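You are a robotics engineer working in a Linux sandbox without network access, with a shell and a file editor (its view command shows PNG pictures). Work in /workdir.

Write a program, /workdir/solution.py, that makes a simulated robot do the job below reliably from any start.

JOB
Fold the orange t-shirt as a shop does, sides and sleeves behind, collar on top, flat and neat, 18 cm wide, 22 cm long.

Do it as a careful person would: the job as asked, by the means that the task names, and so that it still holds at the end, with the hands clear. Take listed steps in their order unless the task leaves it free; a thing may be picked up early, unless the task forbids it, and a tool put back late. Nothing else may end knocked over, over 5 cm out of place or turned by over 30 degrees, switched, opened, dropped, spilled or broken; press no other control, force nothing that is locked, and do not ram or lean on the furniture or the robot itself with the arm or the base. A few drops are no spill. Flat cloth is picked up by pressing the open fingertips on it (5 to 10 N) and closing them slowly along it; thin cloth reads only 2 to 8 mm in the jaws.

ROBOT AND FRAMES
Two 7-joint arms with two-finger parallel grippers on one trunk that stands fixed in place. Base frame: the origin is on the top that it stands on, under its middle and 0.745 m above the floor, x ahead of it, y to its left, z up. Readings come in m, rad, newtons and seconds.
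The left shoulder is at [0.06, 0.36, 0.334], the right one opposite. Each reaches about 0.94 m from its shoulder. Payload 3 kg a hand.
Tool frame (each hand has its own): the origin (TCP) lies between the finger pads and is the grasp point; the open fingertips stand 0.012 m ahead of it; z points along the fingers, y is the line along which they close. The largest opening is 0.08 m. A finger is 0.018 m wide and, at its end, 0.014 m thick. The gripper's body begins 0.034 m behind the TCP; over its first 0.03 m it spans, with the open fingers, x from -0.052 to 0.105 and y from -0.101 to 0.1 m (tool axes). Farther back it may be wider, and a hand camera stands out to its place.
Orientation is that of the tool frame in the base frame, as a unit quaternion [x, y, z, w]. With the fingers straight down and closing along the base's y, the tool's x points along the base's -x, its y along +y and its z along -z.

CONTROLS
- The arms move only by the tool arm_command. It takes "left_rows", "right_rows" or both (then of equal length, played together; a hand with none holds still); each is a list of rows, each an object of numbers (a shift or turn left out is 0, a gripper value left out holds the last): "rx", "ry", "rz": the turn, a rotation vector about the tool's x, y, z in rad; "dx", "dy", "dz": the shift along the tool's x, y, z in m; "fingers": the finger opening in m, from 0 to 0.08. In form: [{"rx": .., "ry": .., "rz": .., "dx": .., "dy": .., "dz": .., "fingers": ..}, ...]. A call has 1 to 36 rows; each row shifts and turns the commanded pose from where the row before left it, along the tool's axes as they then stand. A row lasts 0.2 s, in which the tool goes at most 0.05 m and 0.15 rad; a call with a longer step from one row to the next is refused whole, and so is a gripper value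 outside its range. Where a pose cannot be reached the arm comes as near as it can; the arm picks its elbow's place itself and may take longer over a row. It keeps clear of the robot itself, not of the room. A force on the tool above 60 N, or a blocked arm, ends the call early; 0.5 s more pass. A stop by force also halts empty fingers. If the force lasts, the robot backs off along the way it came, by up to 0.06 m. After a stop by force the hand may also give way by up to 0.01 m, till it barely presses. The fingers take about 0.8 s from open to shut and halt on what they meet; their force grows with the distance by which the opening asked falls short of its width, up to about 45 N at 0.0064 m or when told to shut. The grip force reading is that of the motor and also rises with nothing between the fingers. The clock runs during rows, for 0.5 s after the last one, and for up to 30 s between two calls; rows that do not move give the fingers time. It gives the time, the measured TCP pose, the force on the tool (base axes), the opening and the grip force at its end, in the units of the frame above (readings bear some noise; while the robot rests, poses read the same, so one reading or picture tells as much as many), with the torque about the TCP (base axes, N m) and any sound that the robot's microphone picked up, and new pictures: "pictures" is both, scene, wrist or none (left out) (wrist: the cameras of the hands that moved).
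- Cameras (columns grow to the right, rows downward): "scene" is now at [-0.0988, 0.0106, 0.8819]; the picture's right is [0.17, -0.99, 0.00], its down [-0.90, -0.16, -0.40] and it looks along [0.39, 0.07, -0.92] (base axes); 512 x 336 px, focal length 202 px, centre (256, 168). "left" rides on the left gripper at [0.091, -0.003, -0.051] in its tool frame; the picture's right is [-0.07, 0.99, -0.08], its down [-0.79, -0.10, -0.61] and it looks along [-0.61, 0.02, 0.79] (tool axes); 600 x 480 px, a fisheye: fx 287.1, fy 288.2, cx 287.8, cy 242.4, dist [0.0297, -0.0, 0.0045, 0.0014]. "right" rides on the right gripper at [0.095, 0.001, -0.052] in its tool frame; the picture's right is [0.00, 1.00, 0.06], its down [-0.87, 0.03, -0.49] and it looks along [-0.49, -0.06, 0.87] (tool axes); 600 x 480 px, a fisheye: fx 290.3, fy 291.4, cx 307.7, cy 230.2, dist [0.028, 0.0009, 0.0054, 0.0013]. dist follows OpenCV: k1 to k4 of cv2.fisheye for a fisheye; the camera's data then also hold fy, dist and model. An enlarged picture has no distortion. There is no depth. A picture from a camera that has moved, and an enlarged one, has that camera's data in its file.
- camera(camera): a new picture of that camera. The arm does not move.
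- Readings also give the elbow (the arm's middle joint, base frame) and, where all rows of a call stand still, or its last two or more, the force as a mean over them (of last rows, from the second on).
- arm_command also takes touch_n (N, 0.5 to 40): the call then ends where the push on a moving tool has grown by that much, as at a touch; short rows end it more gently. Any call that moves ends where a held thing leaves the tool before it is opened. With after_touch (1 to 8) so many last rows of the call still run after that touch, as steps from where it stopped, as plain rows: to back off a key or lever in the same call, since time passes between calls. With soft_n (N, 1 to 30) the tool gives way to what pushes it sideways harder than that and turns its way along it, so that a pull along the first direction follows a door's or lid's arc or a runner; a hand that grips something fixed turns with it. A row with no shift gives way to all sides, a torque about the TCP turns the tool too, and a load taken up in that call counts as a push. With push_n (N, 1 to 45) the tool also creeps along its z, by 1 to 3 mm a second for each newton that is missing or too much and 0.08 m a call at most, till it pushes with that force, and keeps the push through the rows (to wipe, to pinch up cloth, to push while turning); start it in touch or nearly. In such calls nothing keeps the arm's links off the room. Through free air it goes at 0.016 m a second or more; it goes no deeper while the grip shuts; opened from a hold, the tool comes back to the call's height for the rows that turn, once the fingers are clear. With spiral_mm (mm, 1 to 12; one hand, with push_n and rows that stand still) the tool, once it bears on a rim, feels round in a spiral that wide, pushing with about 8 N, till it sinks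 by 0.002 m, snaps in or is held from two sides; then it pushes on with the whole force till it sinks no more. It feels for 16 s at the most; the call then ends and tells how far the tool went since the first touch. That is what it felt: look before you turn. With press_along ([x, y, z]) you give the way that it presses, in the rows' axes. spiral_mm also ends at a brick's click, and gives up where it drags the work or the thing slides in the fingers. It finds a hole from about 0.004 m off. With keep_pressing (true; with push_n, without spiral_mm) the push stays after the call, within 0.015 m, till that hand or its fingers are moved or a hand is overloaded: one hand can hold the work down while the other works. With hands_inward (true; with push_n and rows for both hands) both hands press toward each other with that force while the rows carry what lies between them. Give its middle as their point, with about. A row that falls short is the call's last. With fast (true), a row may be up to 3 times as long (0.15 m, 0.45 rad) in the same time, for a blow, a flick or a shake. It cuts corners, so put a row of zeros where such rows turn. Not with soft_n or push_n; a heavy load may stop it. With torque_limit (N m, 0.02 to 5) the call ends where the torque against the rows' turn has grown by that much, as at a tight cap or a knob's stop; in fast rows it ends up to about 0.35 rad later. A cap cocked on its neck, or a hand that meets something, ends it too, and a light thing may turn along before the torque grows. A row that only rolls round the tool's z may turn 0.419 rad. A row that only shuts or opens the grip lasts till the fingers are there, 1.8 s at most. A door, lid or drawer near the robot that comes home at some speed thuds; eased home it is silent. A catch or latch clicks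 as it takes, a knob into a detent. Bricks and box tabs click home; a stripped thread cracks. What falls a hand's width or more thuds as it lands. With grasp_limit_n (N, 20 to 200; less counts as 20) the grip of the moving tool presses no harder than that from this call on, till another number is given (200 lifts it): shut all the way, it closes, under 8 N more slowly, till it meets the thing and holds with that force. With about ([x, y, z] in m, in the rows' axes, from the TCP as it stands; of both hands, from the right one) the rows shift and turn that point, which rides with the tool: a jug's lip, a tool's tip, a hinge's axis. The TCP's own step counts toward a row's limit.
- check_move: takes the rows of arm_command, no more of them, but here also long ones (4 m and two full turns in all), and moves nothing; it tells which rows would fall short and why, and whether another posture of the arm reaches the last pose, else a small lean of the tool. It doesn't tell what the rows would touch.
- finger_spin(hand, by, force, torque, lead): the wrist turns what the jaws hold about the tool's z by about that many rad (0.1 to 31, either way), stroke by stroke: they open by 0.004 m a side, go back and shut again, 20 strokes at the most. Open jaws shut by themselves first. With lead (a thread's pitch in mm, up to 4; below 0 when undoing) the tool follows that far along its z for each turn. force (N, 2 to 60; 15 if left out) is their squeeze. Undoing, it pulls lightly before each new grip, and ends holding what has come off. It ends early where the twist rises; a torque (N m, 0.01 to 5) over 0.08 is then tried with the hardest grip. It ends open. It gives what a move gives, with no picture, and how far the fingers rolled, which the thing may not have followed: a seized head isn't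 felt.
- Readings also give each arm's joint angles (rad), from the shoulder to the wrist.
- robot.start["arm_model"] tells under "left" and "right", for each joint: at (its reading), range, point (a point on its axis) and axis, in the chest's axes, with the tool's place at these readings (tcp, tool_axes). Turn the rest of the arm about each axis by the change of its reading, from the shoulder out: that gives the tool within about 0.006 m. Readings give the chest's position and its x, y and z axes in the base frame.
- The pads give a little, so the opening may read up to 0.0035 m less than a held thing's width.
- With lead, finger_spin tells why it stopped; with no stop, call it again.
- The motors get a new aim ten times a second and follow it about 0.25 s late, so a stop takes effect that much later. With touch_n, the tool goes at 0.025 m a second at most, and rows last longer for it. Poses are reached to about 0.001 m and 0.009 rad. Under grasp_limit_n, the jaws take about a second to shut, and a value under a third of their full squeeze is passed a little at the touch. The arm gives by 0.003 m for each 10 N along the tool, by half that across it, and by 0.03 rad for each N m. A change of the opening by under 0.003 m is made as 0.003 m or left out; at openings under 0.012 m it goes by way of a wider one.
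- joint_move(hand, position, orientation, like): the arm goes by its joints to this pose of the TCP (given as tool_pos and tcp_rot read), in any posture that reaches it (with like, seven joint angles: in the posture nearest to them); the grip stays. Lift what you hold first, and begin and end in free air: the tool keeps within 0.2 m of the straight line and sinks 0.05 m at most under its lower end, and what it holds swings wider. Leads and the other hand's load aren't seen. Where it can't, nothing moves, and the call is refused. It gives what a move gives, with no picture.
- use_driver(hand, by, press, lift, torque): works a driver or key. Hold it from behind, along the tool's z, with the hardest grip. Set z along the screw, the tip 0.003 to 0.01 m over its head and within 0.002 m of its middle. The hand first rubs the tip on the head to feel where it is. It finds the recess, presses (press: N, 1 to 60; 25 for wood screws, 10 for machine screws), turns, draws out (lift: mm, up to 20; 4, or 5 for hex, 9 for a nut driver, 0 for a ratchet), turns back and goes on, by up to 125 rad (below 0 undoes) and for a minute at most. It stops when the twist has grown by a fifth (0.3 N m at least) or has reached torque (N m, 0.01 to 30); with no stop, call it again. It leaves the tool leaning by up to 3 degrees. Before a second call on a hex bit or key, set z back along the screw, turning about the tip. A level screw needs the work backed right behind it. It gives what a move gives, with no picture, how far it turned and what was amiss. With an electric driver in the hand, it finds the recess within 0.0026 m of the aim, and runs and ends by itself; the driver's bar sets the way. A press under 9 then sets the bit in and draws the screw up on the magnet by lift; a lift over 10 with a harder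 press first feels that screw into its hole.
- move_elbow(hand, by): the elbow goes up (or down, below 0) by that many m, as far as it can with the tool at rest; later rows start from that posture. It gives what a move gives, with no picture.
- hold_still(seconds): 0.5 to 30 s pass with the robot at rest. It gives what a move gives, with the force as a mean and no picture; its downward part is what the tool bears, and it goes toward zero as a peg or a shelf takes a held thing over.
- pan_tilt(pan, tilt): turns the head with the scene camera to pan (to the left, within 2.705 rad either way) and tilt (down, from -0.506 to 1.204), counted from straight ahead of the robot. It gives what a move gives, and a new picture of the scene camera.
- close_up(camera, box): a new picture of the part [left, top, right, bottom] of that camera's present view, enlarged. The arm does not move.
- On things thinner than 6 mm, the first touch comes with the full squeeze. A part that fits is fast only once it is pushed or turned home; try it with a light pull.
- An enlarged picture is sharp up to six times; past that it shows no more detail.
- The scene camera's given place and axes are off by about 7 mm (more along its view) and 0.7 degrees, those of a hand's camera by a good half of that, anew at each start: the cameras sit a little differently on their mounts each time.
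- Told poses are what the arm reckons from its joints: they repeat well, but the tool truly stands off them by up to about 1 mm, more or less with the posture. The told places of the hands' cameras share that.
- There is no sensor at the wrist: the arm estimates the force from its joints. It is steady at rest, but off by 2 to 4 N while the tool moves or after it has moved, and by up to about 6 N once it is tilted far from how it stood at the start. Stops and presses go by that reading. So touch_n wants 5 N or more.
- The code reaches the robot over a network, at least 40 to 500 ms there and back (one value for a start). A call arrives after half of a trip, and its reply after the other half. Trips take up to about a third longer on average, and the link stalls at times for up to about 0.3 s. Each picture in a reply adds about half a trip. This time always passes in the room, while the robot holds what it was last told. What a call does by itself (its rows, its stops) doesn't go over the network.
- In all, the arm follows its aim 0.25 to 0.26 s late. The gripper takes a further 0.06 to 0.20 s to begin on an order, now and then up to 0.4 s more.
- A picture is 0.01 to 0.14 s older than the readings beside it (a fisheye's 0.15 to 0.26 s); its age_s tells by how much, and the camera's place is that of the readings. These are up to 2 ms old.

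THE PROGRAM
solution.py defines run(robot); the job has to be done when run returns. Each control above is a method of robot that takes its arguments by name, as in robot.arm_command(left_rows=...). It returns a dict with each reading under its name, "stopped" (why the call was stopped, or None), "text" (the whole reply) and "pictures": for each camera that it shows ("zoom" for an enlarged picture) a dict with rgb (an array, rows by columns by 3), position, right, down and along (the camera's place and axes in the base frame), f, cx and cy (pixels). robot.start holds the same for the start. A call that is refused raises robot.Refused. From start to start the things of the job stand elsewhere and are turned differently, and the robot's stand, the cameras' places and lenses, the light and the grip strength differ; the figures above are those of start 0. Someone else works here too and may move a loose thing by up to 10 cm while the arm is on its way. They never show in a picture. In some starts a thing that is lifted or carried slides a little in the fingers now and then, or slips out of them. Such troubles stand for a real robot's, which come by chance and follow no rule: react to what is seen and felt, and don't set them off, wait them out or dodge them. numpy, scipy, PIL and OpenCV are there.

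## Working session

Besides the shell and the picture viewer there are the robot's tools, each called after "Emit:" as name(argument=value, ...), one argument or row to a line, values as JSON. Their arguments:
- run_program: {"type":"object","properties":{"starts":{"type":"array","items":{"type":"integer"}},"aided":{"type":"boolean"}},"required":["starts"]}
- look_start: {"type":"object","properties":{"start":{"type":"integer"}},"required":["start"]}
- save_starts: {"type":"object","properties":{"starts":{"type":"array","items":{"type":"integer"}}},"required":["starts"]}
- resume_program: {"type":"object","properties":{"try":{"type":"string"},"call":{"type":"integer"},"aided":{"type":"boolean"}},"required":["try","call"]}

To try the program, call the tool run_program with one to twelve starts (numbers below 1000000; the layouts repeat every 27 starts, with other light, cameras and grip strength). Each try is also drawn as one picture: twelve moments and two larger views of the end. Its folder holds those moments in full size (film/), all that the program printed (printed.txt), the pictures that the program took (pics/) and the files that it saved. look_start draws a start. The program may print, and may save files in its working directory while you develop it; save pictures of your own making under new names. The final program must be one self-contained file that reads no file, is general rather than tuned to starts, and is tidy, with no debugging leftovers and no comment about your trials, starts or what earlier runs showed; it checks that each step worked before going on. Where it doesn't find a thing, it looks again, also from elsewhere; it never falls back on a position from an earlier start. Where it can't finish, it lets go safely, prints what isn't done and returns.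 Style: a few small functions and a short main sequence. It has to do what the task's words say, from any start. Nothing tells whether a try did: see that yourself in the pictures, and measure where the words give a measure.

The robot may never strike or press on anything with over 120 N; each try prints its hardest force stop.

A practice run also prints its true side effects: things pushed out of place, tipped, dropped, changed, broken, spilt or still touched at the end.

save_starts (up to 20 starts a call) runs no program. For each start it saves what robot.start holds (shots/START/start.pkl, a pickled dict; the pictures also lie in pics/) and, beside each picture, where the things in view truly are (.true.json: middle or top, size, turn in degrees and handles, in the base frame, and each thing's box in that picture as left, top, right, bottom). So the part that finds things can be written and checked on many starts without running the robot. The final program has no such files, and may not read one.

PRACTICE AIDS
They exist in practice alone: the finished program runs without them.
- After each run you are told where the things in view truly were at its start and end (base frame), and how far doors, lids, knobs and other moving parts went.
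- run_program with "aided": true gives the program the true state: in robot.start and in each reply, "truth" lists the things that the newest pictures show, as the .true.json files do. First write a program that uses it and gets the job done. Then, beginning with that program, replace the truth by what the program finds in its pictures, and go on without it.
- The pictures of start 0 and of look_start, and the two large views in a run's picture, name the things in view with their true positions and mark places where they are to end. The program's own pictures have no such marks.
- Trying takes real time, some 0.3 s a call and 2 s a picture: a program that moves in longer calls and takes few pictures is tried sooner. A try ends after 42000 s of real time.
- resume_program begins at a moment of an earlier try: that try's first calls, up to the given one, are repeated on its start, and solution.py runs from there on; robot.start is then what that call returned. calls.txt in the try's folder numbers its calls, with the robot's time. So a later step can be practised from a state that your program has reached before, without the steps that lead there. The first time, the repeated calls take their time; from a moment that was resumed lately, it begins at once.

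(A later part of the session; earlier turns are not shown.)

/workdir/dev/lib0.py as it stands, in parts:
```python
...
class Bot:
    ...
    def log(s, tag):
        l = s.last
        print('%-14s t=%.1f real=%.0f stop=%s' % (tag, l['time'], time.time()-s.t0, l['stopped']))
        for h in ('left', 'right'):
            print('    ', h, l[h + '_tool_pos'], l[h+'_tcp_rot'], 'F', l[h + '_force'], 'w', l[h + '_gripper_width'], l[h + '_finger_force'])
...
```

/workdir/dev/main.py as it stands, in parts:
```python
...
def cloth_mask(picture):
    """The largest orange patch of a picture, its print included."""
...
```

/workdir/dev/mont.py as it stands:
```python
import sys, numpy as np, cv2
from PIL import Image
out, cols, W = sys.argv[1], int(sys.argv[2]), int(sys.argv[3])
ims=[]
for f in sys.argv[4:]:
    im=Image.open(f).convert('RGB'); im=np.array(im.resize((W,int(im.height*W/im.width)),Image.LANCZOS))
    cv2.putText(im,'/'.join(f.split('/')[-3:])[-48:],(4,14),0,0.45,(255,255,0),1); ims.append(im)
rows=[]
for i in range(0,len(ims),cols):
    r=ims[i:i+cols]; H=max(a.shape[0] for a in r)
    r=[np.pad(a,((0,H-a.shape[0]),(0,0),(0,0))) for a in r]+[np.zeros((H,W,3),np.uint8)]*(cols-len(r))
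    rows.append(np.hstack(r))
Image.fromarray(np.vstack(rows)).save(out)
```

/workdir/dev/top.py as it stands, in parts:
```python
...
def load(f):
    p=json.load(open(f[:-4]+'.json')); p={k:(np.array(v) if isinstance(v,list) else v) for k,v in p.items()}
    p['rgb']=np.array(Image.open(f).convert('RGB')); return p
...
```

Emit:
run_program(
  starts=[0,2,8,26,15,20,24,11,6,12,18,9],
  aided=true,
)

```text
start 0: the program ran to its end; ended at 172 s after 56 calls; force stops 0; side effects: none; picture: runs/015_start0/film.png
truly, at the start (base frame, m): orange t-shirt middle [0.301, 0.107, -0.003], its own corners (two of the hem, then the upper outer ends) [[0.046, 0.237, -0.003], [0.097, -0.092, -0.003], [0.452, -0.125, -0.002], [0.376, 0.374, -0.002]], the middle of its top edge [0.501, 0.138, -0.003], 100% lying open; waybill printer middle [0.389, -0.246, 0.051], turned -96.0 degrees
truly, at the end (base frame, m): orange t-shirt middle [0.363, 0.063, 0.008], its own corners (two of the hem, then the upper outer ends) [[0.441, 0.1, 0.0], [0.438, -0.01, 0.004], [0.442, 0.086, -0.001], [0.413, 0.045, 0.001]], the middle of its top edge [0.483, 0.08, -0.003], 31% lying open; waybill printer middle [0.389, -0.246, 0.051], turned -96.0 degrees; desk scanner middle [0.408, -0.396, 0.078], turned -87.0 degrees; orange plug middle [0.271, -0.284, 0.001], turned -53.0 degrees; white plug middle [0.212, -0.261, 0.001], turned 14.0 degrees; black plug middle [0.21, -0.477, 0.002], turned 3.0 degrees
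Sides folded: the strip is 17.4 cm wide and 44.4 cm long.
Lower half folded: the shirt is 22.0 cm wide and 24.8 cm long.
The shirt is not folded as asked: the folded shirt does not have the size asked for.

start 2: the program ran to its end; ended at 151 s after 56 calls; force stops 0; side effects: none; picture: runs/015_start2/film.png
truly, at the start (base frame, m): orange t-shirt middle [0.293, 0.088, -0.007], its own corners (two of the hem, then the upper outer ends) [[0.058, 0.25, -0.007], [0.064, -0.083, -0.007], [0.411, -0.163, -0.006], [0.403, 0.342, -0.006]], the middle of its top edge [0.496, 0.091, -0.007], 100% lying open; waybill printer middle [0.349, -0.239, 0.047], turned -100.0 degrees
truly, at the end (base frame, m): orange t-shirt middle [0.373, 0.055, 0.004], its own corners (two of the hem, then the upper outer ends) [[0.46, 0.078, -0.004], [0.461, -0.009, -0.006], [0.425, 0.099, 0.007], [0.429, 0.025, -0.003]], the middle of its top edge [0.491, 0.052, -0.007], 29% lying open; waybill printer middle [0.349, -0.239, 0.047], turned -100.0 degrees; desk scanner middle [0.352, -0.39, 0.074], turned -96.0 degrees; orange plug middle [0.247, -0.279, -0.003], turned 8.0 degrees; white plug middle [0.141, -0.224, -0.003], turned -20.0 degrees; black plug middle [0.189, -0.482, -0.002], turned 0.0 degrees
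Sides folded: the strip is 17.6 cm wide and 44.3 cm long.
Lower half folded: the shirt is 20.9 cm wide and 24.2 cm long.
The shirt is not folded as asked: the folded shirt does not have the size asked for.

start 8: the program ran to its end; ended at 148 s after 56 calls; force stops 0; side effects: none; picture: runs/015_start8/film.png
truly, at the start (base frame, m): orange t-shirt middle [0.373, 0.093, -0.002], its own corners (two of the hem, then the upper outer ends) [[0.213, 0.329, -0.003], [0.098, 0.017, -0.002], [0.393, -0.184, -0.002], [0.568, 0.29, -0.002]], the middle of its top edge [0.563, 0.022, -0.003], 100% lying open; waybill printer middle [0.451, -0.281, 0.051], turned -95.0 degrees; orange plug middle [0.339, -0.242, 0.001], turned -13.0 degrees
truly, at the end (base frame, m): orange t-shirt middle [0.432, 0.042, 0.009], its own corners (two of the hem, then the upper outer ends) [[0.522, 0.142, 0.003], [0.506, -0.02, -0.002], [0.493, 0.068, 0.013], [0.473, 0.013, 0.002]], the middle of its top edge [0.553, 0.03, -0.003], 32% lying open; waybill printer middle [0.451, -0.281, 0.051], turned -95.0 degrees; orange plug middle [0.339, -0.242, 0.001], turned -13.0 degrees; white plug middle [0.238, -0.246, 0.001], turned 12.0 degrees; desk scanner middle [0.45, -0.453, 0.079], turned -94.0 degrees; black plug middle [0.242, -0.506, 0.002], turned -4.0 degrees
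Sides folded: the strip is 18.8 cm wide and 44.0 cm long.
Lower half folded: the shirt is 22.9 cm wide and 24.2 cm long.
The shirt is not folded as asked: the folded shirt does not have the size asked for.

start 26: the program ran to its end; ended at 176 s after 56 calls; force stops 0; side effects: none; picture: runs/015_start26/film.png
truly, at the start (base frame, m): orange t-shirt middle [0.326, 0.078, -0.004], its own corners (two of the hem, then the upper outer ends) [[0.093, 0.242, -0.005], [0.096, -0.091, -0.004], [0.443, -0.174, -0.004], [0.438, 0.331, -0.004]], the middle of its top edge [0.529, 0.079, -0.005], 100% lying open; waybill printer middle [0.324, -0.264, 0.049], turned -98.0 degrees
truly, at the end (base frame, m): orange t-shirt middle [0.352, 0.062, 0.007], its own corners (two of the hem, then the upper outer ends) [[0.423, 0.195, -0.005], [0.428, 0.005, -0.001], [0.405, 0.092, 0.004], [0.428, 0.071, -0.003]], the middle of its top edge [0.474, 0.056, -0.005], 34% lying open; waybill printer middle [0.324, -0.264, 0.049], turned -98.0 degrees; desk scanner middle [0.346, -0.408, 0.076], turned -86.0 degrees; orange plug middle [0.195, -0.201, -0.001], turned -40.0 degrees; white plug middle [0.167, -0.269, -0.001], turned -35.0 degrees; black plug middle [0.177, -0.473, 0.0], turned 0.0 degrees
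Sides folded: the strip is 18.9 cm wide and 44.1 cm long.
Lower half folded: the shirt is 25.1 cm wide and 24.5 cm long.
The shirt is not folded as asked: the folded shirt does not have the size asked for.

start 15: the program ran to its end; ended at 57 s after 22 calls; force stops 0; side effects: none; picture: runs/015_start15/film.png
truly, at the start (base frame, m): orange t-shirt middle [0.437, 0.115, -0.005], its own corners (two of the hem, then the upper outer ends) [[0.238, 0.319, -0.006], [0.18, -0.009, -0.005], [0.506, -0.154, -0.005], [0.594, 0.343, -0.005]], the middle of its top edge [0.637, 0.079, -0.006], 100% lying open; waybill printer middle [0.367, -0.273, 0.048], turned -104.0 degrees; desk scanner middle [0.384, -0.418, 0.076], turned -93.0 degrees
truly, at the end (base frame, m): orange t-shirt middle [0.461, 0.303, 0.011], its own corners (two of the hem, then the upper outer ends) [[0.245, 0.315, -0.006], [0.245, 0.254, -0.006], [0.587, 0.27, -0.006], [0.541, 0.274, -0.006]], the middle of its top edge [0.639, 0.31, 0.025], 26% lying open
The shirt is not folded as asked: a move was stopped (stopped in row 9 (left hand): the arm was blocked (arm near the other arm); the commanded pose is now the measured one).

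start 20: the program ran to its end; ended at 112 s after 44 calls; force stops 0; side effects: none; picture: runs/015_start20/film.png
truly, at the start (base frame, m): orange t-shirt middle [0.45, 0.139, -0.007], its own corners (two of the hem, then the upper outer ends) [[0.223, 0.313, -0.008], [0.212, -0.02, -0.007], [0.556, -0.117, -0.007], [0.572, 0.387, -0.006]], the middle of its top edge [0.652, 0.132, -0.008], 100% lying open; waybill printer middle [0.396, -0.23, 0.046], turned -97.0 degrees; orange plug middle [0.292, -0.249, -0.004], turned -40.0 degrees; desk scanner middle [0.413, -0.393, 0.074], turned -94.0 degrees
truly, at the end (base frame, m): orange t-shirt middle [0.421, 0.06, 0.008], its own corners (two of the hem, then the upper outer ends) [[0.486, 0.1, -0.006], [0.487, 0.016, -0.003], [0.488, 0.084, 0.002], [0.479, 0.054, -0.006]], the middle of its top edge [0.542, 0.045, -0.008], 31% lying open; waybill printer middle [0.396, -0.23, 0.046], turned -97.0 degrees; desk scanner middle [0.413, -0.393, 0.074], turned -94.0 degrees; orange plug middle [0.292, -0.249, -0.004], turned -40.0 degrees; white plug middle [0.199, -0.198, -0.004], turned 54.0 degrees; black plug middle [0.206, -0.446, -0.003], turned -4.0 degrees
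Sides folded: the strip is 19.2 cm wide and 44.3 cm long.
Lower half folded: the shirt is 23.2 cm wide and 24.0 cm long.
The shirt is not folded as asked: the folded shirt does not have the size asked for.

start 24: the program ran to its end; ended at 107 s after 37 calls; force stops 0; side effects: none; picture: runs/015_start24/film.png
truly, at the start (base frame, m): orange t-shirt middle [0.459, 0.209, 0.0], its own corners (two of the hem, then the upper outer ends) [[0.212, 0.352, 0.0], [0.245, 0.021, 0.0], [0.598, -0.03, 0.001], [0.547, 0.472, 0.001]], the middle of its top edge [0.661, 0.23, 0.0], 100% lying open; waybill printer middle [0.487, -0.215, 0.054], turned -76.0 degrees; orange plug middle [0.375, -0.212, 0.004], turned 17.0 degrees; desk scanner middle [0.511, -0.371, 0.081], turned -86.0 degrees; white plug middle [0.306, -0.201, 0.004], turned -4.0 degrees
truly, at the end (base frame, m): orange t-shirt middle [0.564, 0.145, 0.027], its own corners (two of the hem, then the upper outer ends) [[0.515, 0.219, 0.004], [0.549, 0.064, 0.0], [0.554, 0.114, -0.001], [0.581, 0.188, -0.001]], the middle of its top edge [0.575, 0.161, 0.003], 19% lying open; waybill printer middle [0.487, -0.215, 0.054], turned -76.0 degrees; orange plug middle [0.375, -0.212, 0.004], turned 17.0 degrees; white plug middle [0.306, -0.201, 0.004], turned -4.0 degrees; desk scanner middle [0.511, -0.371, 0.081], turned -86.0 degrees
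Sides folded: the strip is 17.4 cm wide and 43.5 cm long.
The shirt is not folded as asked: the cloth slipped out of the fingers.

start 11: the program ran to its end; ended at 85 s after 34 calls; force stops 0; side effects: none; picture: runs/015_start11/film.png
truly, at the start (base frame, m): orange t-shirt middle [0.447, 0.099, 0.0], its own corners (two of the hem, then the upper outer ends) [[0.202, 0.246, 0.0], [0.229, -0.086, 0.0], [0.581, -0.144, 0.001], [0.54, 0.359, 0.001]], the middle of its top edge [0.649, 0.115, 0.0], 100% lying open; waybill printer middle [0.412, -0.294, 0.053], turned -94.0 degrees; orange plug middle [0.312, -0.243, 0.003], turned 26.0 degrees; desk scanner middle [0.382, -0.431, 0.081], turned -96.0 degrees
truly, at the end (base frame, m): orange t-shirt middle [0.49, 0.272, 0.016], its own corners (two of the hem, then the upper outer ends) [[0.285, 0.273, -0.001], [0.278, 0.249, 0.0], [0.624, 0.245, 0.005], [0.558, 0.241, -0.001]], the middle of its top edge [0.664, 0.29, 0.013], 24% lying open
The shirt is not folded as asked: a place is out of reach.

start 6: the program ran to its end; ended at 117 s after 39 calls; force stops 0; side effects: none; picture: runs/015_start6/film.png
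truly, at the start (base frame, m): orange t-shirt middle [0.463, 0.179, -0.002], its own corners (two of the hem, then the upper outer ends) [[0.21, 0.311, -0.003], [0.258, -0.019, -0.002], [0.613, -0.054, -0.002], [0.54, 0.445, -0.002]], the middle of its top edge [0.664, 0.209, -0.003], 100% lying open; waybill printer middle [0.462, -0.135, 0.051], turned -52.0 degrees; orange plug middle [0.348, -0.169, 0.001], turned 35.0 degrees; desk scanner middle [0.497, -0.283, 0.079], turned -63.0 degrees
truly, at the end (base frame, m): orange t-shirt middle [0.431, 0.174, 0.009], its own corners (two of the hem, then the upper outer ends) [[0.498, 0.309, -0.002], [0.511, 0.1, -0.001], [0.469, 0.19, 0.0], [0.51, 0.221, -0.001]], the middle of its top edge [0.548, 0.177, -0.003], 33% lying open; waybill printer middle [0.462, -0.135, 0.051], turned -52.0 degrees; white plug middle [0.256, -0.128, 0.001], turned -40.0 degrees; orange plug middle [0.348, -0.169, 0.001], turned 35.0 degrees; desk scanner middle [0.497, -0.283, 0.079], turned -63.0 degrees
Sides folded: the strip is 18.2 cm wide and 43.7 cm long.
The shirt is not folded as asked: a place is out of reach.

start 12: the program ran to its end; ended at 63 s after 22 calls; force stops 0; side effects: none; picture: runs/015_start12/film.png
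truly, at the start (base frame, m): orange t-shirt middle [0.423, 0.177, -0.002], its own corners (two of the hem, then the upper outer ends) [[0.2, 0.356, -0.003], [0.182, 0.023, -0.002], [0.523, -0.081, -0.002], [0.551, 0.423, -0.002]], the middle of its top edge [0.625, 0.166, -0.003], 100% lying open; waybill printer middle [0.467, -0.172, 0.051], turned -136.0 degrees; desk scanner middle [0.512, -0.323, 0.078], turned -84.0 degrees
truly, at the end (base frame, m): orange t-shirt middle [0.422, 0.391, 0.007], its own corners (two of the hem, then the upper outer ends) [[0.201, 0.332, -0.003], [0.201, 0.343, 0.005], [0.539, 0.386, 0.0], [0.53, 0.279, 0.001]], the middle of its top edge [0.625, 0.393, -0.002], 36% lying open
The shirt is not folded as asked: a move was stopped (stopped in row 16 (left hand): the arm was blocked (arm near the other arm); the commanded pose is now the measured one).

start 18: the program ran to its end; ended at 59 s after 22 calls; force stops 0; side effects: none; picture: runs/015_start18/film.png
truly, at the start (base frame, m): orange t-shirt middle [0.399, 0.251, -0.005], its own corners (two of the hem, then the upper outer ends) [[0.163, 0.412, -0.005], [0.171, 0.079, -0.005], [0.519, 0.001, -0.004], [0.508, 0.506, -0.004]], the middle of its top edge [0.601, 0.256, -0.005], 100% lying open; waybill printer middle [0.404, -0.159, 0.049], turned -98.0 degrees; orange plug middle [0.29, -0.091, -0.001], turned 38.0 degrees
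truly, at the end (base frame, m): orange t-shirt middle [0.414, 0.272, 0.003], its own corners (two of the hem, then the upper outer ends) [[0.186, 0.196, -0.005], [0.19, 0.256, -0.001], [0.528, 0.279, -0.002], [0.529, 0.122, -0.002]], the middle of its top edge [0.605, 0.348, 0.005], 48% lying open; orange plug middle [0.29, -0.091, -0.001], turned 38.0 degrees; white plug middle [0.242, -0.142, -0.001], turned 3.0 degrees
The shirt is not folded as asked: a place is out of reach.

start 9: the program ran to its end; ended at 127 s after 44 calls; force stops 0; side effects: none; picture: runs/015_start9/film.png
truly, at the start (base frame, m): orange t-shirt middle [0.394, 0.066, 0.001], its own corners (two of the hem, then the upper outer ends) [[0.15, 0.214, 0.0], [0.175, -0.118, 0.001], [0.527, -0.177, 0.001], [0.489, 0.326, 0.001]], the middle of its top edge [0.596, 0.081, 0.0], 100% lying open; waybill printer middle [0.408, -0.274, 0.054], turned -95.0 degrees; orange plug middle [0.306, -0.218, 0.004], turned -58.0 degrees
truly, at the end (base frame, m): orange t-shirt middle [0.436, 0.035, 0.013], its own corners (two of the hem, then the upper outer ends) [[0.525, 0.105, 0.004], [0.494, -0.08, 0.011], [0.482, 0.067, 0.011], [0.491, 0.024, 0.004]], the middle of its top edge [0.561, 0.017, 0.0], 33% lying open; waybill printer middle [0.408, -0.274, 0.054], turned -95.0 degrees; desk scanner middle [0.407, -0.431, 0.082], turned -87.0 degrees; orange plug middle [0.306, -0.218, 0.004], turned -58.0 degrees; white plug middle [0.212, -0.297, 0.004], turned -1.0 degrees; black plug middle [0.211, -0.505, 0.005], turned -7.0 degrees
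Sides folded: the strip is 18.8 cm wide and 44.2 cm long.
Lower half folded: the shirt is 24.7 cm wide and 24.4 cm long.
The shirt is not folded as asked: the folded shirt does not have the size asked for.
```

```bash
cd /workdir && for s in 0 2 8 26 15 20 24 11 6 12 18 9; do echo == $s; grep -E "SURVEY|ERR" runs/015_start$s/log.txt | sed 's/mount \[[^]]*\]//' | cut -c1-200; done; head -1 runs/015_start0/log.txt; tail -2 runs/015_start0/log.txt | cut -c1-100; python3 dev/mont.py dev/m.png 4 400 runs/015_start{0,2,8,26,20,9,6,24,15,11,12,18}/final.png
```

```text
== 0
SURVEY [0.0728 0.0725 0.0027] ang 8.4 scale 0.989  wall 0.641 3.2 spot [0.144 0.055 0.003] shift 0.069
   ERR H [ 0.9 -0.2  5.7] S [-3.8 -2.1  5.7]
SURVEY [ 0.1382  0.0942 -0.0013] ang 8.5 scale 0.986  wall 0.645 2.9 spot [ 0.149  0.056 -0.001] shift 0.000
   ERR H [0.4 0.4 1.7] S [-5.6 -3.4  1.7]
== 2
SURVEY [ 0.0624  0.0825 -0.0038] ang 1.0 scale 0.989  wall 0.647 0.7 spot [ 0.153  0.059 -0.004] shift 0.092
   ERR H [ 1.5 -1.   3.2] S [-2.9 -0.7  3.2]
SURVEY [ 0.1522  0.1013 -0.0078] ang 1.1 scale 0.985  wall 0.651 -0.1 spot [ 0.159  0.061 -0.008] shift 0.000
   ERR H [ 1.8 -0.8 -0.8] S [-4.5 -2.6 -0.8]
== 8
SURVEY [0.1567 0.1709 0.0074] ang -20.0 scale 0.983  wall 0.740 -3.9 spot [0.23  0.06  0.007] shift 0.038
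   ERR H [ 2.2 -1.5  9.9] S [-4.9  0.3  9.9]
SURVEY [0.1946 0.164  0.0077] ang -19.9 scale 0.979  wall 0.740 -4.1 spot [0.23  0.06  0.008] shift 0.000
   ERR H [ 2.4 -1.3  9.2] S [-6.3 -0.2  9.2]
== 26
SURVEY [0.0955 0.0756 0.0008] ang 0.5 scale 0.985  wall 0.633 -0.1 spot [0.141 0.06  0.001] shift 0.054
   ERR H [0.9 0.1 5.3] S [-5.2 -0.2  5.3]
SURVEY [0.1491 0.0843 0.001 ] ang 0.8 scale 0.985  wall 0.636 0.1 spot [0.144 0.06  0.001] shift 0.000
   ERR H [ 1.2 -0.7  4.5] S [-5.2 -0.1  4.5]
== 15
SURVEY [0.2091 0.1534 0.001 ] ang -9.8 scale 0.990  wall 0.681 -1.0 spot [0.194 0.341 0.001] shift 0.000
   ERR H [ 0.7 -1.5  6.5] S [-3.6  0.1  6.5]
== 20
SURVEY [0.2202 0.1474 0.0021] ang -1.7 scale 0.985  wall 0.702 -4.4 spot [0.216 0.083 0.002] shift 0.000
   ERR H [2.9 1.  9.6] S [-3.4  1.9  9.6]
== 24
SURVEY [0.23   0.1866 0.0039] ang 5.6 scale 0.981  wall 0.739 3.9 spot [0.229 0.072 0.004] shift 0.000
   ERR H [ 1.3 -0.1  3.9] S [-6.8 -0.9  3.9]
== 11
SURVEY [0.2175 0.0798 0.0086] ang 4.7 scale 0.987  wall 0.691 -4.0 spot [0.221 0.34  0.009] shift -0.028
   ERR H [ 1.9 -0.4  8.6] S [-3.7 -0.3  8.6]
SURVEY [0.1944 0.084  0.0087] ang 4.0 scale 0.981  wall 0.691 -4.3 spot [0.226 0.344 0.009] shift 0.000
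   ERR H [1.1 0.8 8.7] S [-6.9 -1.1  8.7]
== 6
SURVEY [ 0.2356  0.1454 -0.0006] ang 8.2 scale 0.985  wall 0.739 5.8 spot [ 0.221  0.148 -0.001] shift 0.000
   ERR H [ 1.3 -0.8  1.9] S [-4.9 -1.4  1.9]
== 12
SURVEY [0.1943 0.1895 0.0044] ang -3.1 scale 0.980  wall 0.739 5.7 spot [0.206 0.302 0.004] shift 0.000
   ERR H [3.4 0.2 6.9] S [-5.2  0.7  6.9]
== 18
SURVEY [1.654e-01 2.464e-01 2.000e-04] ang 0.9 scale 0.998  wall 0.698 4.7 spot [0.187 0.148 0.   ] shift 0.000
   ERR H [-2.1  0.8  5.2] S [-3.  -1.8  5.2]
== 9
SURVEY [0.1632 0.0477 0.0019] ang 4.5 scale 0.987  wall 0.731 -6.9 spot [0.23  0.06  0.002] shift 0.000
   ERR H [ 0.9 -0.3  1.4] S [-4.4  0.7  1.4]
CWD /workdir/runs/015_start0
#53 to_height/let_go t=168.2 real=684  l [0.3604, 0.3591, 0.3606] F[1.7, -0.6, 0.9] w0.0400 | r [0.3
#54 to_height/let_go t=169.9 real=685  l [0.3604, 0.3591, 0.3606] F[1.9, -0.7, 1.0] w0.0400 | r [0.3
```

View /workdir/dev/m.png

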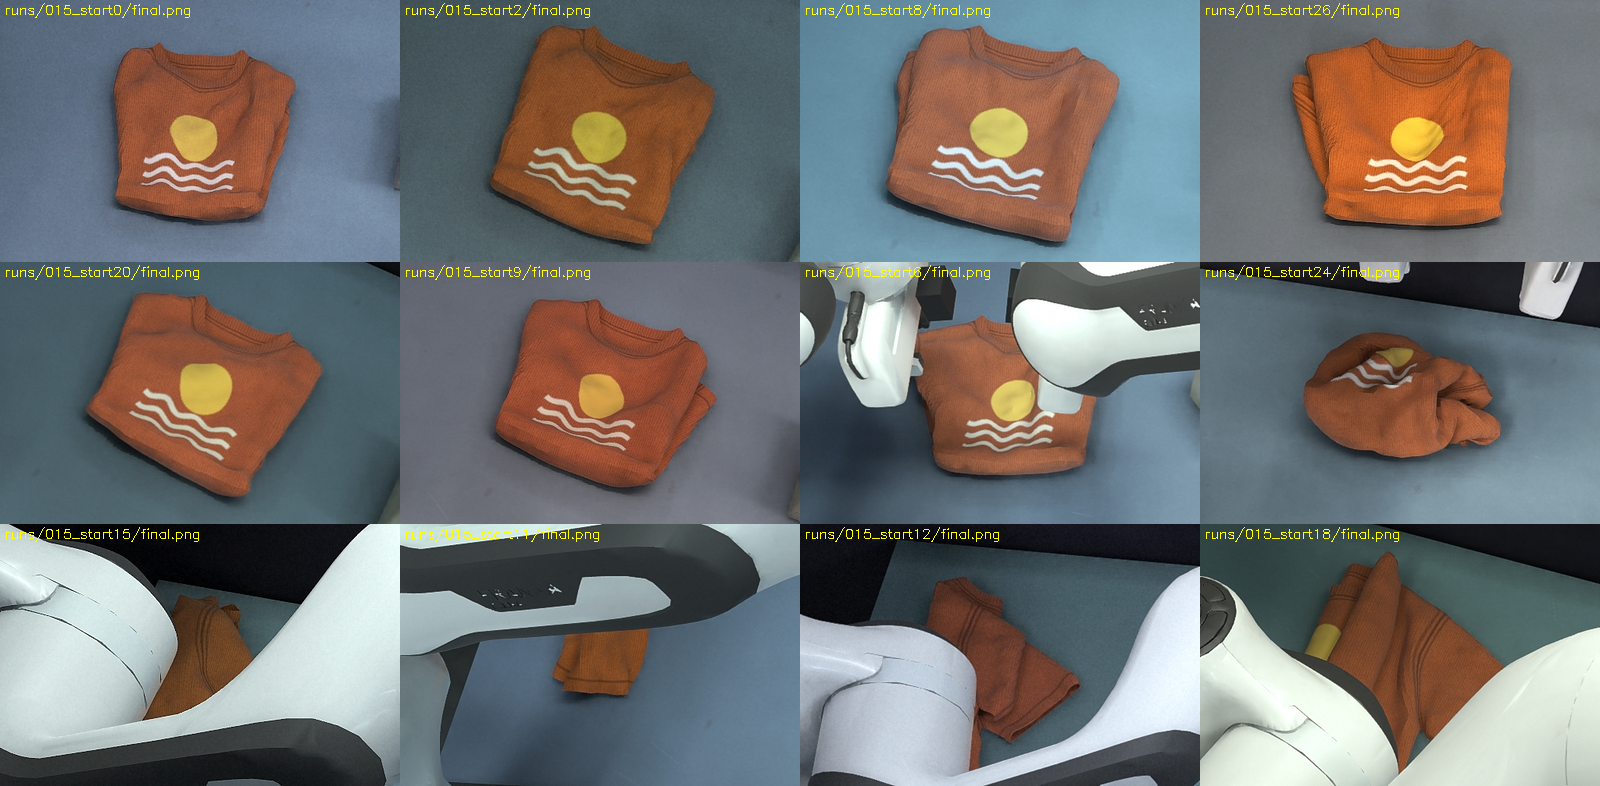

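```bash
cd /workdir && f(){ grep -v "^     own" runs/015_start$1/log.txt | sed 's/F\[[^]]*\]//g; s/real=[0-9]*//' | tail -n $2 | cut -c1-260; }; f 24 24; echo; f 6 8; tail -5 runs/015_start6/joints.txt | head -3; echo; f 18 8;  grep "^#1[456] " runs/015_start18/joints.txt
cat > dev/t7.py <<'EOF'
import sys,glob,time,pickle; sys.path.insert(0,'/workdir/dev')
from top import *
from main import *
ims=[]
for s in (15,11,12):
    pic=load(sorted(glob.glob(f'runs/015_start{s}/pics/*left.png'))[1])
    L=np.log(cv2.GaussianBlur(pic['rgb'].astype(np.float32),(0,0),1.0)+10)
    g=cv2.morphologyEx(L,cv2.MORPH_GRADIENT,np.ones((5,5))).max(2)
    g[cv2.dilate(cloth_mask(pic),np.ones((13,13)))>0]=0
    im=pic['rgb'].copy(); im[g>0.25]=(0,255,0); im[g>0.6]=(255,0,0); ims.append(im)
Image.fromarray(np.hstack(ims)).save('dev/m.png')
EOF
python3 dev/t7.py; ls runs/015_start15/pics | head -20 | tr '\n' ' '
```

```text
#14 carry/fold_sides t=44.5   l [0.6408, 0.2061, 0.3011]  w0.0031 | r [0.2455, 0.1672, 0.3012]  w0.0037
#15 carry/fold_sides t=47.6   l [0.6446, -0.0003, 0.3785]  w0.0031 | r [0.2502, -0.0279, 0.3761]  w0.0037
#16 carry/fold_sides t=52.2   l [0.6281, 0.2347, 0.1721]  w0.0031 | r [0.2334, 0.2061, 0.1687]  w0.0037
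#17 carry/fold_sides t=54.0   l [0.6313, 0.1911, 0.1973]  w0.0031 | r [0.2377, 0.1645, 0.197]  w0.0037
#18 carry/fold_sides t=57.6   l [0.6407, 0.0249, 0.0333]  w0.0031 | r [0.2491, -0.0019, 0.0335]  w0.0037
#19 release/fold_sides t=58.8   l [0.6416, 0.0254, 0.0331]  w0.0282 | r [0.249, -0.0019, 0.0334]  w0.0279
#20 release/fold_sides t=60.6   l [0.6422, 0.0154, 0.0835]  w0.0282 | r [0.2495, -0.0117, 0.0835]  w0.0279
#21 to_height/park/release/fold_sides t=62.5   l [0.6424, 0.0148, 0.2495]  w0.0400 | r [0.2495, -0.0121, 0.2504]  w0.0397
#22 park/release/fold_sides t=66.1   l [0.6426, 0.0148, 0.2492]  w0.0400 | r [0.3319, -0.2696, 0.3607]  w0.0397
#23 measure/fold_hem t=69.9   l [0.4485, 0.0867, 0.3646]  w0.0400 | r [0.3318, -0.2693, 0.3604]  w0.0397
#24 picture/measure/fold_hem t=70.7   l [0.4485, 0.0869, 0.3647]  w0.0400 | r [0.3318, -0.2694, 0.3604]  w0.0397
MEASURE [0.66  0.097 0.004] ang 4.0 w 0.174 l 0.435
   LOCAL own [[-437, 23, -4], [-432, -18, -5], [-86, 61, -1], [-120, -59, -5]] neck [-8, 2, -4] corners [[8, 56, -2], [-436, 83, 7], [-429, -87, -2], [-16, -85, 7]] top 16
#25 fold_hem t=72.8   l [0.4269, 0.1503, 0.245]  w0.0400 | r [0.3318, -0.2694, 0.3604]  w0.0397
#26 fold_hem t=75.5   l [0.4269, 0.1503, 0.2453]  w0.0400 | r [0.4369, 0.0142, 0.244]  w0.0397
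#27 fold_hem t=77.7   l [0.4257, 0.1502, 0.0491]  w0.0400 | r [0.437, 0.0141, 0.0489]  w0.0397
#28 to_height/touch/pinch/fold_hem t=80.8  touch l [0.4267, 0.1511, 0.0156]  w0.0400 | r [0.437, 0.014, 0.0492]  w0.0397
#29 to_height/touch/pinch/fold_hem t=84.1  touch l [0.4267, 0.1511, 0.016]  w0.0400 | r [0.4378, 0.0138, 0.0155]  w0.0397
#30 pinch/fold_hem t=92.5   l [0.427, 0.1506, 0.0153]  w0.0025 | r [0.4377, 0.0143, 0.0152]  w0.0071
#31 carry/fold_hem t=96.6   l [0.5721, 0.157, 0.2664]  w0.0022 | r [0.5806, 0.0236, 0.2655]  w0.0071
#32 to_height/let_go t=102.5  touch l [0.5707, 0.1534, 0.2609]  w0.0022 | r [0.581, 0.0293, 0.1603]  w0.0068
#33 let_go/_run_code t=104.2   l [0.5704, 0.1535, 0.2614]  w0.0403 | r [0.5811, 0.0292, 0.1604]  w0.0397
#34 to_height/let_go t=105.6   l [0.5703, 0.1535, 0.2613]  w0.0403 | r [0.5811, 0.0291, 0.1603]  w0.0397
#35 to_height/let_go t=107.2   l [0.5703, 0.1535, 0.2613]  w0.0403 | r [0.5801, 0.027, 0.2482]  w0.0397

#31 carry/fold_hem t=101.5   l [0.5677, 0.2439, 0.2625]  w0.0040 | r [0.58, 0.1088, 0.2611]  w0.0057
#32 carry/fold_hem t=105.9   l [0.343, 0.2254, 0.0378]  w0.0040 | r [0.3554, 0.0894, 0.0401]  w0.0057
#33 release/fold_hem t=107.7   l [0.3431, 0.2254, 0.0377]  w0.0279 | r [0.3556, 0.0893, 0.0401]  w0.0275
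#34 release/fold_hem t=109.0   l [0.34, 0.2246, 0.0552]  w0.0279 | r [0.3512, 0.089, 0.0657]  w0.0275
     ! left hand out of reach, approached as far as the arm can: row 3 (row 3: the arm would meet the robot's body; short by 0.007 m and 0.0 rad)
#35 let_go/_run_code t=110.2   l [0.34, 0.2245, 0.0552]  w0.0399 | r [0.3514, 0.089, 0.0655]  w0.0397
#36 to_height/let_go t=114.1   l [0.3401, 0.2246, 0.2505]  w0.0399 | r [0.3512, 0.0891, 0.0653]  w0.0397
#37 to_height/let_go t=116.5   l [0.3402, 0.2244, 0.2503]  w0.0399 | r [0.3519, 0.0897, 0.2495]  w0.0397
#33 [2.304, -0.466, -2.314, 2.801, -1.496, 0.192, -0.059] [0.955, 0.501, 0.049, 2.302, 0.309, 0.232, -0.958] [0.234, 0.4621, 0.5909] [0.186, -0.175, 0.5719]
#34 [2.218, -0.374, -2.201, 2.866, -1.297, 0.161, -0.211] [0.974, 0.428, 0.033, 2.33, 0.293, 0.276, -0.932] [0.21, 0.4481, 0.611] [0.174, -0.1879, 0.587]
#35 [2.218, -0.374, -2.201, 2.866, -1.299, 0.161, -0.211] [0.974, 0.428, 0.033, 2.33, 0.293, 0.276, -0.932] [0.21, 0.4481, 0.61] [0.174, -0.1879, 0.587]

#16 carry/fold_sides t=48.9   l [0.5927, 0.313, 0.1711]  w0.0027 | r [0.1905, 0.2706, 0.1729]  w0.0030
     ! right hand out of reach, approached as far as the arm can: row 19 (row 19: the arm would meet the other arm; short by 0.01 m and 0.0 rad)
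#17 to_height/let_go t=53.5   l [0.5916, 0.313, 0.0824]  w0.0027 | r [0.1909, 0.2709, 0.0851]  w0.0030
     ! right hand out of reach, approached as far as the arm can: row 20 (row 20: the arm would meet the robot's body; short by 0.003 m and 0.0 rad)
#18 let_go/_run_code t=55.1   l [0.5915, 0.3129, 0.0821]  w0.0398 | r [0.1909, 0.2709, 0.085]  w0.0400
#19 to_height/let_go t=57.2   l [0.5912, 0.313, 0.2496]  w0.0398 | r [0.1908, 0.2709, 0.085]  w0.0400
#20 to_height/let_go t=58.6   l [0.5915, 0.3128, 0.2494]  w0.0398 | r [0.1907, 0.2707, 0.1457]  w0.0400
     ! right hand out of reach, approached as far as the arm can: row 4 (row 4: the arm would meet the other arm; short by 0.041 m and 0.0 rad)
#14 [-0.108, -0.08, 0.356, 2.311, -0.04, 0.714, 0.29] [1.253, 0.182, 0.124, 1.93, -0.028, 1.031, -1.768] [0.1151, 0.3371, 0.655] [0.0931, -0.226, 0.6299]
#15 [0.028, 0.099, 0.483, 1.902, -0.19, 0.991, 0.668] [1.237, -0.372, -0.016, 2.353, -0.003, 1.157, -1.997] [0.1629, 0.319, 0.6409] [0.049, -0.396, 0.6581]
#16 [0.667, 0.18, -0.557, 2.412, 0.138, 0.38, 0.077] [1.325, 0.469, 0.045, 1.845, -0.026, 0.822, -1.84] [0.1859, 0.3169, 0.632] [0.1091, -0.149, 0.5791]
000_left.json 000_left.png 000_right.json 000_right.png 000_scene.json 000_scene.png 002_scene.json 002_scene.png 005_left.json 005_left.png 008_left.json 008_left.png 010_left.json 010_left.png 013_left.json 013_left.png 028_scene.json 028_scene.png 029_zoom.json 029_zoom.png 
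```

View /workdir/dev/m.png

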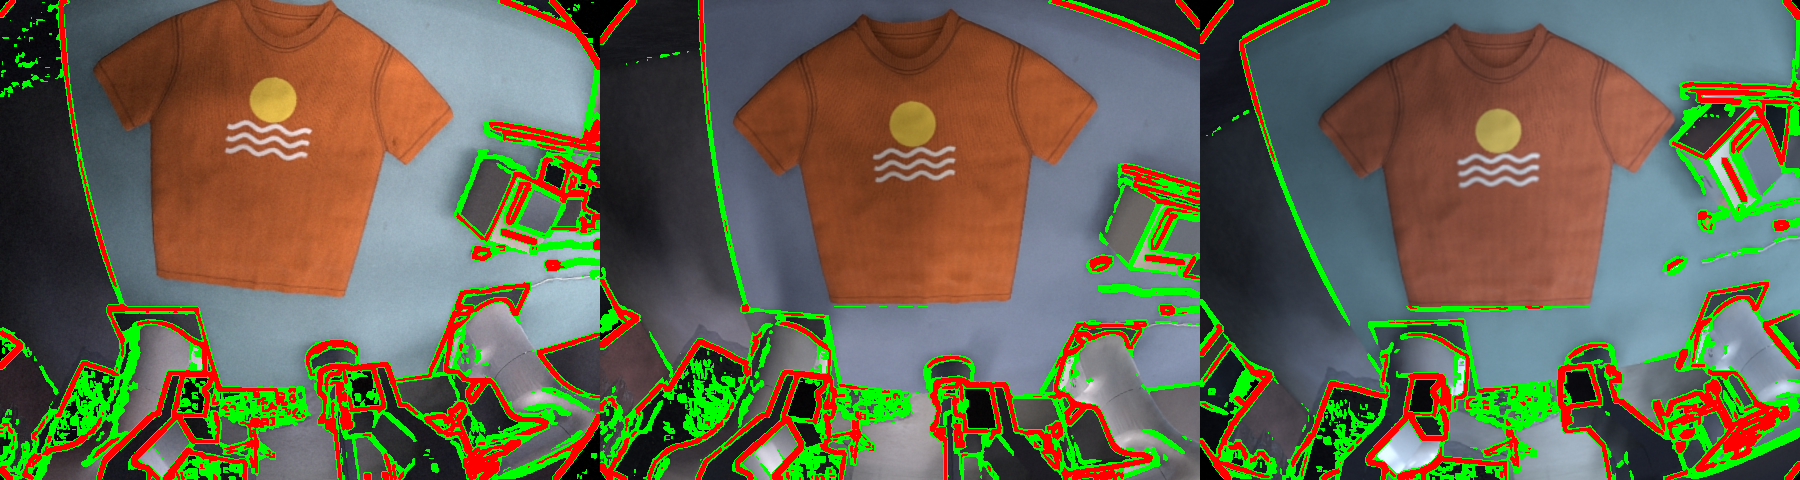

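```bash
cd /workdir && sed -i "s/left.png'))\[1\])/left.png'))[2])/" dev/t7.py && python3 dev/t7.py && cp dev/m.png dev/m1.png && python3 dev/mont.py dev/m2.png 4 450 runs/015_start{0,2,8,26,20,9,6,24}/measure1.png && python3 dev/mont.py dev/m.png 1 1600 dev/m1.png dev/m2.png; for s in 0 2 8 26 20 9 6 24; do echo == $s; grep -E "LOCAL" runs/015_start$s/log.txt; grep -E "^#[0-9]+ pinch" runs/015_start$s/log.txt | sed 's/t=.* l \[/l [/'; done
```

```text
== 0
   LOCAL own [[-433, 4, -2], [-442, -30, -2], [-98, 70, 2], [-104, -75, -3]] neck [-11, -1, -2] corners [[-10, 78, 5], [-439, 83, -1], [-437, -88, 0], [5, -55, 0]] top 23
   LOCAL own [[-57, 36, 1], [-59, -74, 5], [-56, 22, 0], [-84, -19, 2]] neck [-15, 17, -2] corners [[-29, 102, 13], [-238, 73, 17], [-217, -93, 25], [-33, -108, 1]] top 39
#25 pinch/take_side/fold_sides l [0.5596, 0.0702, 0.0115] F[0.4, 0.8, 7.7] w0.0031 | r [0.1638, 0.0106, 0.01] F[0.0, 2.0, 5.3] w0.0030
#42 pinch/fold_hem l [0.3598, 0.129, 0.0125] F[-0.4, 0.7, 6.4] w0.0064 | r [0.3649, -0.0071, 0.0123] F[1.2, 0.7, 7.5] w0.0060
== 2
   LOCAL own [[-437, 9, 1], [-443, -28, 1], [-102, 66, 4], [-109, -59, 0]] neck [-12, 2, 1] corners [[-12, 83, 9], [-440, 87, 6], [-440, -86, 5], [3, -53, 1]] top 18
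   LOCAL own [[-47, 25, 4], [-46, -62, 2], [-82, 46, 15], [-78, -28, 5]] neck [-16, -1, 1] corners [[-230, 84, 9], [-231, -86, 24], [-32, -96, 7], [-18, 90, 8]] top 33
#25 pinch/take_side/fold_sides l [0.5672, 0.023, 0.0072] F[-1.8, -1.5, 6.9] w0.0028 | r [0.1671, 0.0167, 0.0058] F[-1.7, -0.7, 9.5] w0.0028
#42 pinch/fold_hem l [0.3734, 0.119, 0.0089] F[-2.0, -1.5, 7.0] w0.0076 | r [0.3695, -0.0141, 0.0078] F[-0.1, 0.6, 7.4] w0.0072
== 8
   LOCAL own [[-437, 26, -11], [-438, -34, -11], [-95, 61, -5], [-99, -61, -11]] neck [-7, -1, -11] corners [[-13, 90, -4], [-438, 91, 0], [-434, -92, -8], [-14, -79, 7]] top 12
   LOCAL own [[-49, 105, -5], [-55, -58, -10], [-74, 29, 5], [-90, -27, -6]] neck [-11, -5, -11] corners [[-27, 103, -3], [-225, 89, 13], [-234, -95, 3], [-30, -111, -5]] top 32
#25 pinch/take_side/fold_sides l [0.552, -0.057, 0.0114] F[-1.8, 1.8, 7.2] w0.0034 | r [0.1771, 0.0799, 0.0109] F[-1.7, -1.7, 7.2] w0.0058
#42 pinch/fold_hem l [0.4421, 0.1067, 0.0136] F[-0.1, 2.0, 6.8] w0.0083 | r [0.4307, -0.0275, 0.0136] F[-1.6, 0.0, 7.2] w0.0082
== 26
   LOCAL own [[-437, 26, -6], [-435, -24, -6], [-93, 55, -2], [-97, -57, -7]] neck [-7, 1, -6] corners [[-12, 91, 2], [-438, 91, 4], [-436, -86, 5], [-15, -79, 10]] top 16
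   LOCAL own [[-59, 122, -6], [-57, -68, -2], [-79, 20, 3], [-56, -2, -4]] neck [-11, -18, -6] corners [[-32, 110, 14], [-226, 74, 17], [-228, -110, 20], [-29, -122, -1]] top 37
#25 pinch/take_side/fold_sides l [0.5634, 0.0036, 0.0092] F[0.1, 0.4, 6.9] w0.0055 | r [0.1657, -0.0011, 0.0088] F[0.1, 0.0, 6.7] w0.0044
#42 pinch/fold_hem l [0.3524, 0.1181, 0.0111] F[1.0, -1.3, 7.2] w0.0062 | r [0.3532, -0.0164, 0.0115] F[-1.4, -0.6, 6.7] w0.0069
== 20
   LOCAL own [[-436, 28, -10], [-435, -24, -10], [-93, 56, -4], [-111, -60, -10]] neck [-9, -6, -10] corners [[-16, 85, -3], [-441, 84, -5], [-436, -90, -1], [-16, -82, 8]] top 14
   LOCAL own [[-70, 41, -8], [-67, -43, -5], [-68, 25, 0], [-76, -6, -8]] neck [-13, -13, -10] corners [[-36, 117, -6], [-217, 98, 12], [-231, -88, 15], [-29, -116, -4]] top 33
#13 pinch/take_side/fold_sides l [0.6308, 0.0488, 0.0067] F[1.5, 0.2, 5.9] w0.0030 | r [0.232, 0.0622, 0.0056] F[-1.6, 0.0, 7.1] w0.0033
#30 pinch/fold_hem l [0.4281, 0.13, 0.0081] F[1.0, 0.4, 8.3] w0.0067 | r [0.4183, -0.0055, 0.0083] F[-2.4, -0.8, 6.9] w0.0070
== 9
   LOCAL own [[-437, 27, -2], [-436, -36, -2], [-97, 56, 4], [-95, -56, -2]] neck [-7, -1, -2] corners [[-11, 90, 6], [-438, 92, 8], [-435, -92, 3], [8, -54, 2]] top 21
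   LOCAL own [[-56, 84, 2], [-66, -103, 9], [-95, 42, 9], [-81, 0, 2]] neck [-11, 1, -2] corners [[-30, 121, 5], [-226, 95, 21], [-222, -90, 30], [-22, -92, 2]] top 44
#13 pinch/take_side/fold_sides l [0.5818, -0.006, 0.015] F[0.9, 1.1, 8.3] w0.0030 | r [0.1838, -0.0372, 0.0137] F[1.3, 0.0, 6.1] w0.0032
#30 pinch/fold_hem l [0.4504, 0.0954, 0.017] F[1.2, -1.8, 7.5] w0.0076 | r [0.431, -0.0398, 0.0162] F[0.5, 1.5, 7.7] w0.0076
== 6
   LOCAL own [[-435, 19, -2], [-434, -29, -2], [-89, 58, 3], [-93, -63, -2]] neck [-7, 1, -2] corners [[-13, 90, 5], [-437, 89, -2], [-432, -90, 7], [-16, -81, 15]] top 19
#13 pinch/take_side/fold_sides l [0.6559, 0.1171, 0.0102] F[-0.2, 3.2, 9.1] w0.0029 | r [0.2616, 0.0624, 0.0107] F[0.3, -0.2, 6.9] w0.0050
#30 pinch/fold_hem l [0.4234, 0.2321, 0.0132] F[-1.6, 2.4, 6.7] w0.0042 | r [0.4376, 0.0968, 0.013] F[1.4, 1.8, 7.4] w0.0059
== 24
   LOCAL own [[-437, 23, -4], [-432, -18, -5], [-86, 61, -1], [-120, -59, -5]] neck [-8, 2, -4] corners [[8, 56, -2], [-436, 83, 7], [-429, -87, -2], [-16, -85, 7]] top 16
#13 pinch/take_side/fold_sides l [0.6479, 0.1408, 0.0138] F[-0.7, -0.6, 6.3] w0.0031 | r [0.2523, 0.1033, 0.013] F[0.8, -0.2, 7.0] w0.0059
#30 pinch/fold_hem l [0.427, 0.1506, 0.0153] F[-1.0, -1.2, 7.5] w0.0025 | r [0.4377, 0.0143, 0.0152] F[-0.5, 0.4, 7.1] w0.0071
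```

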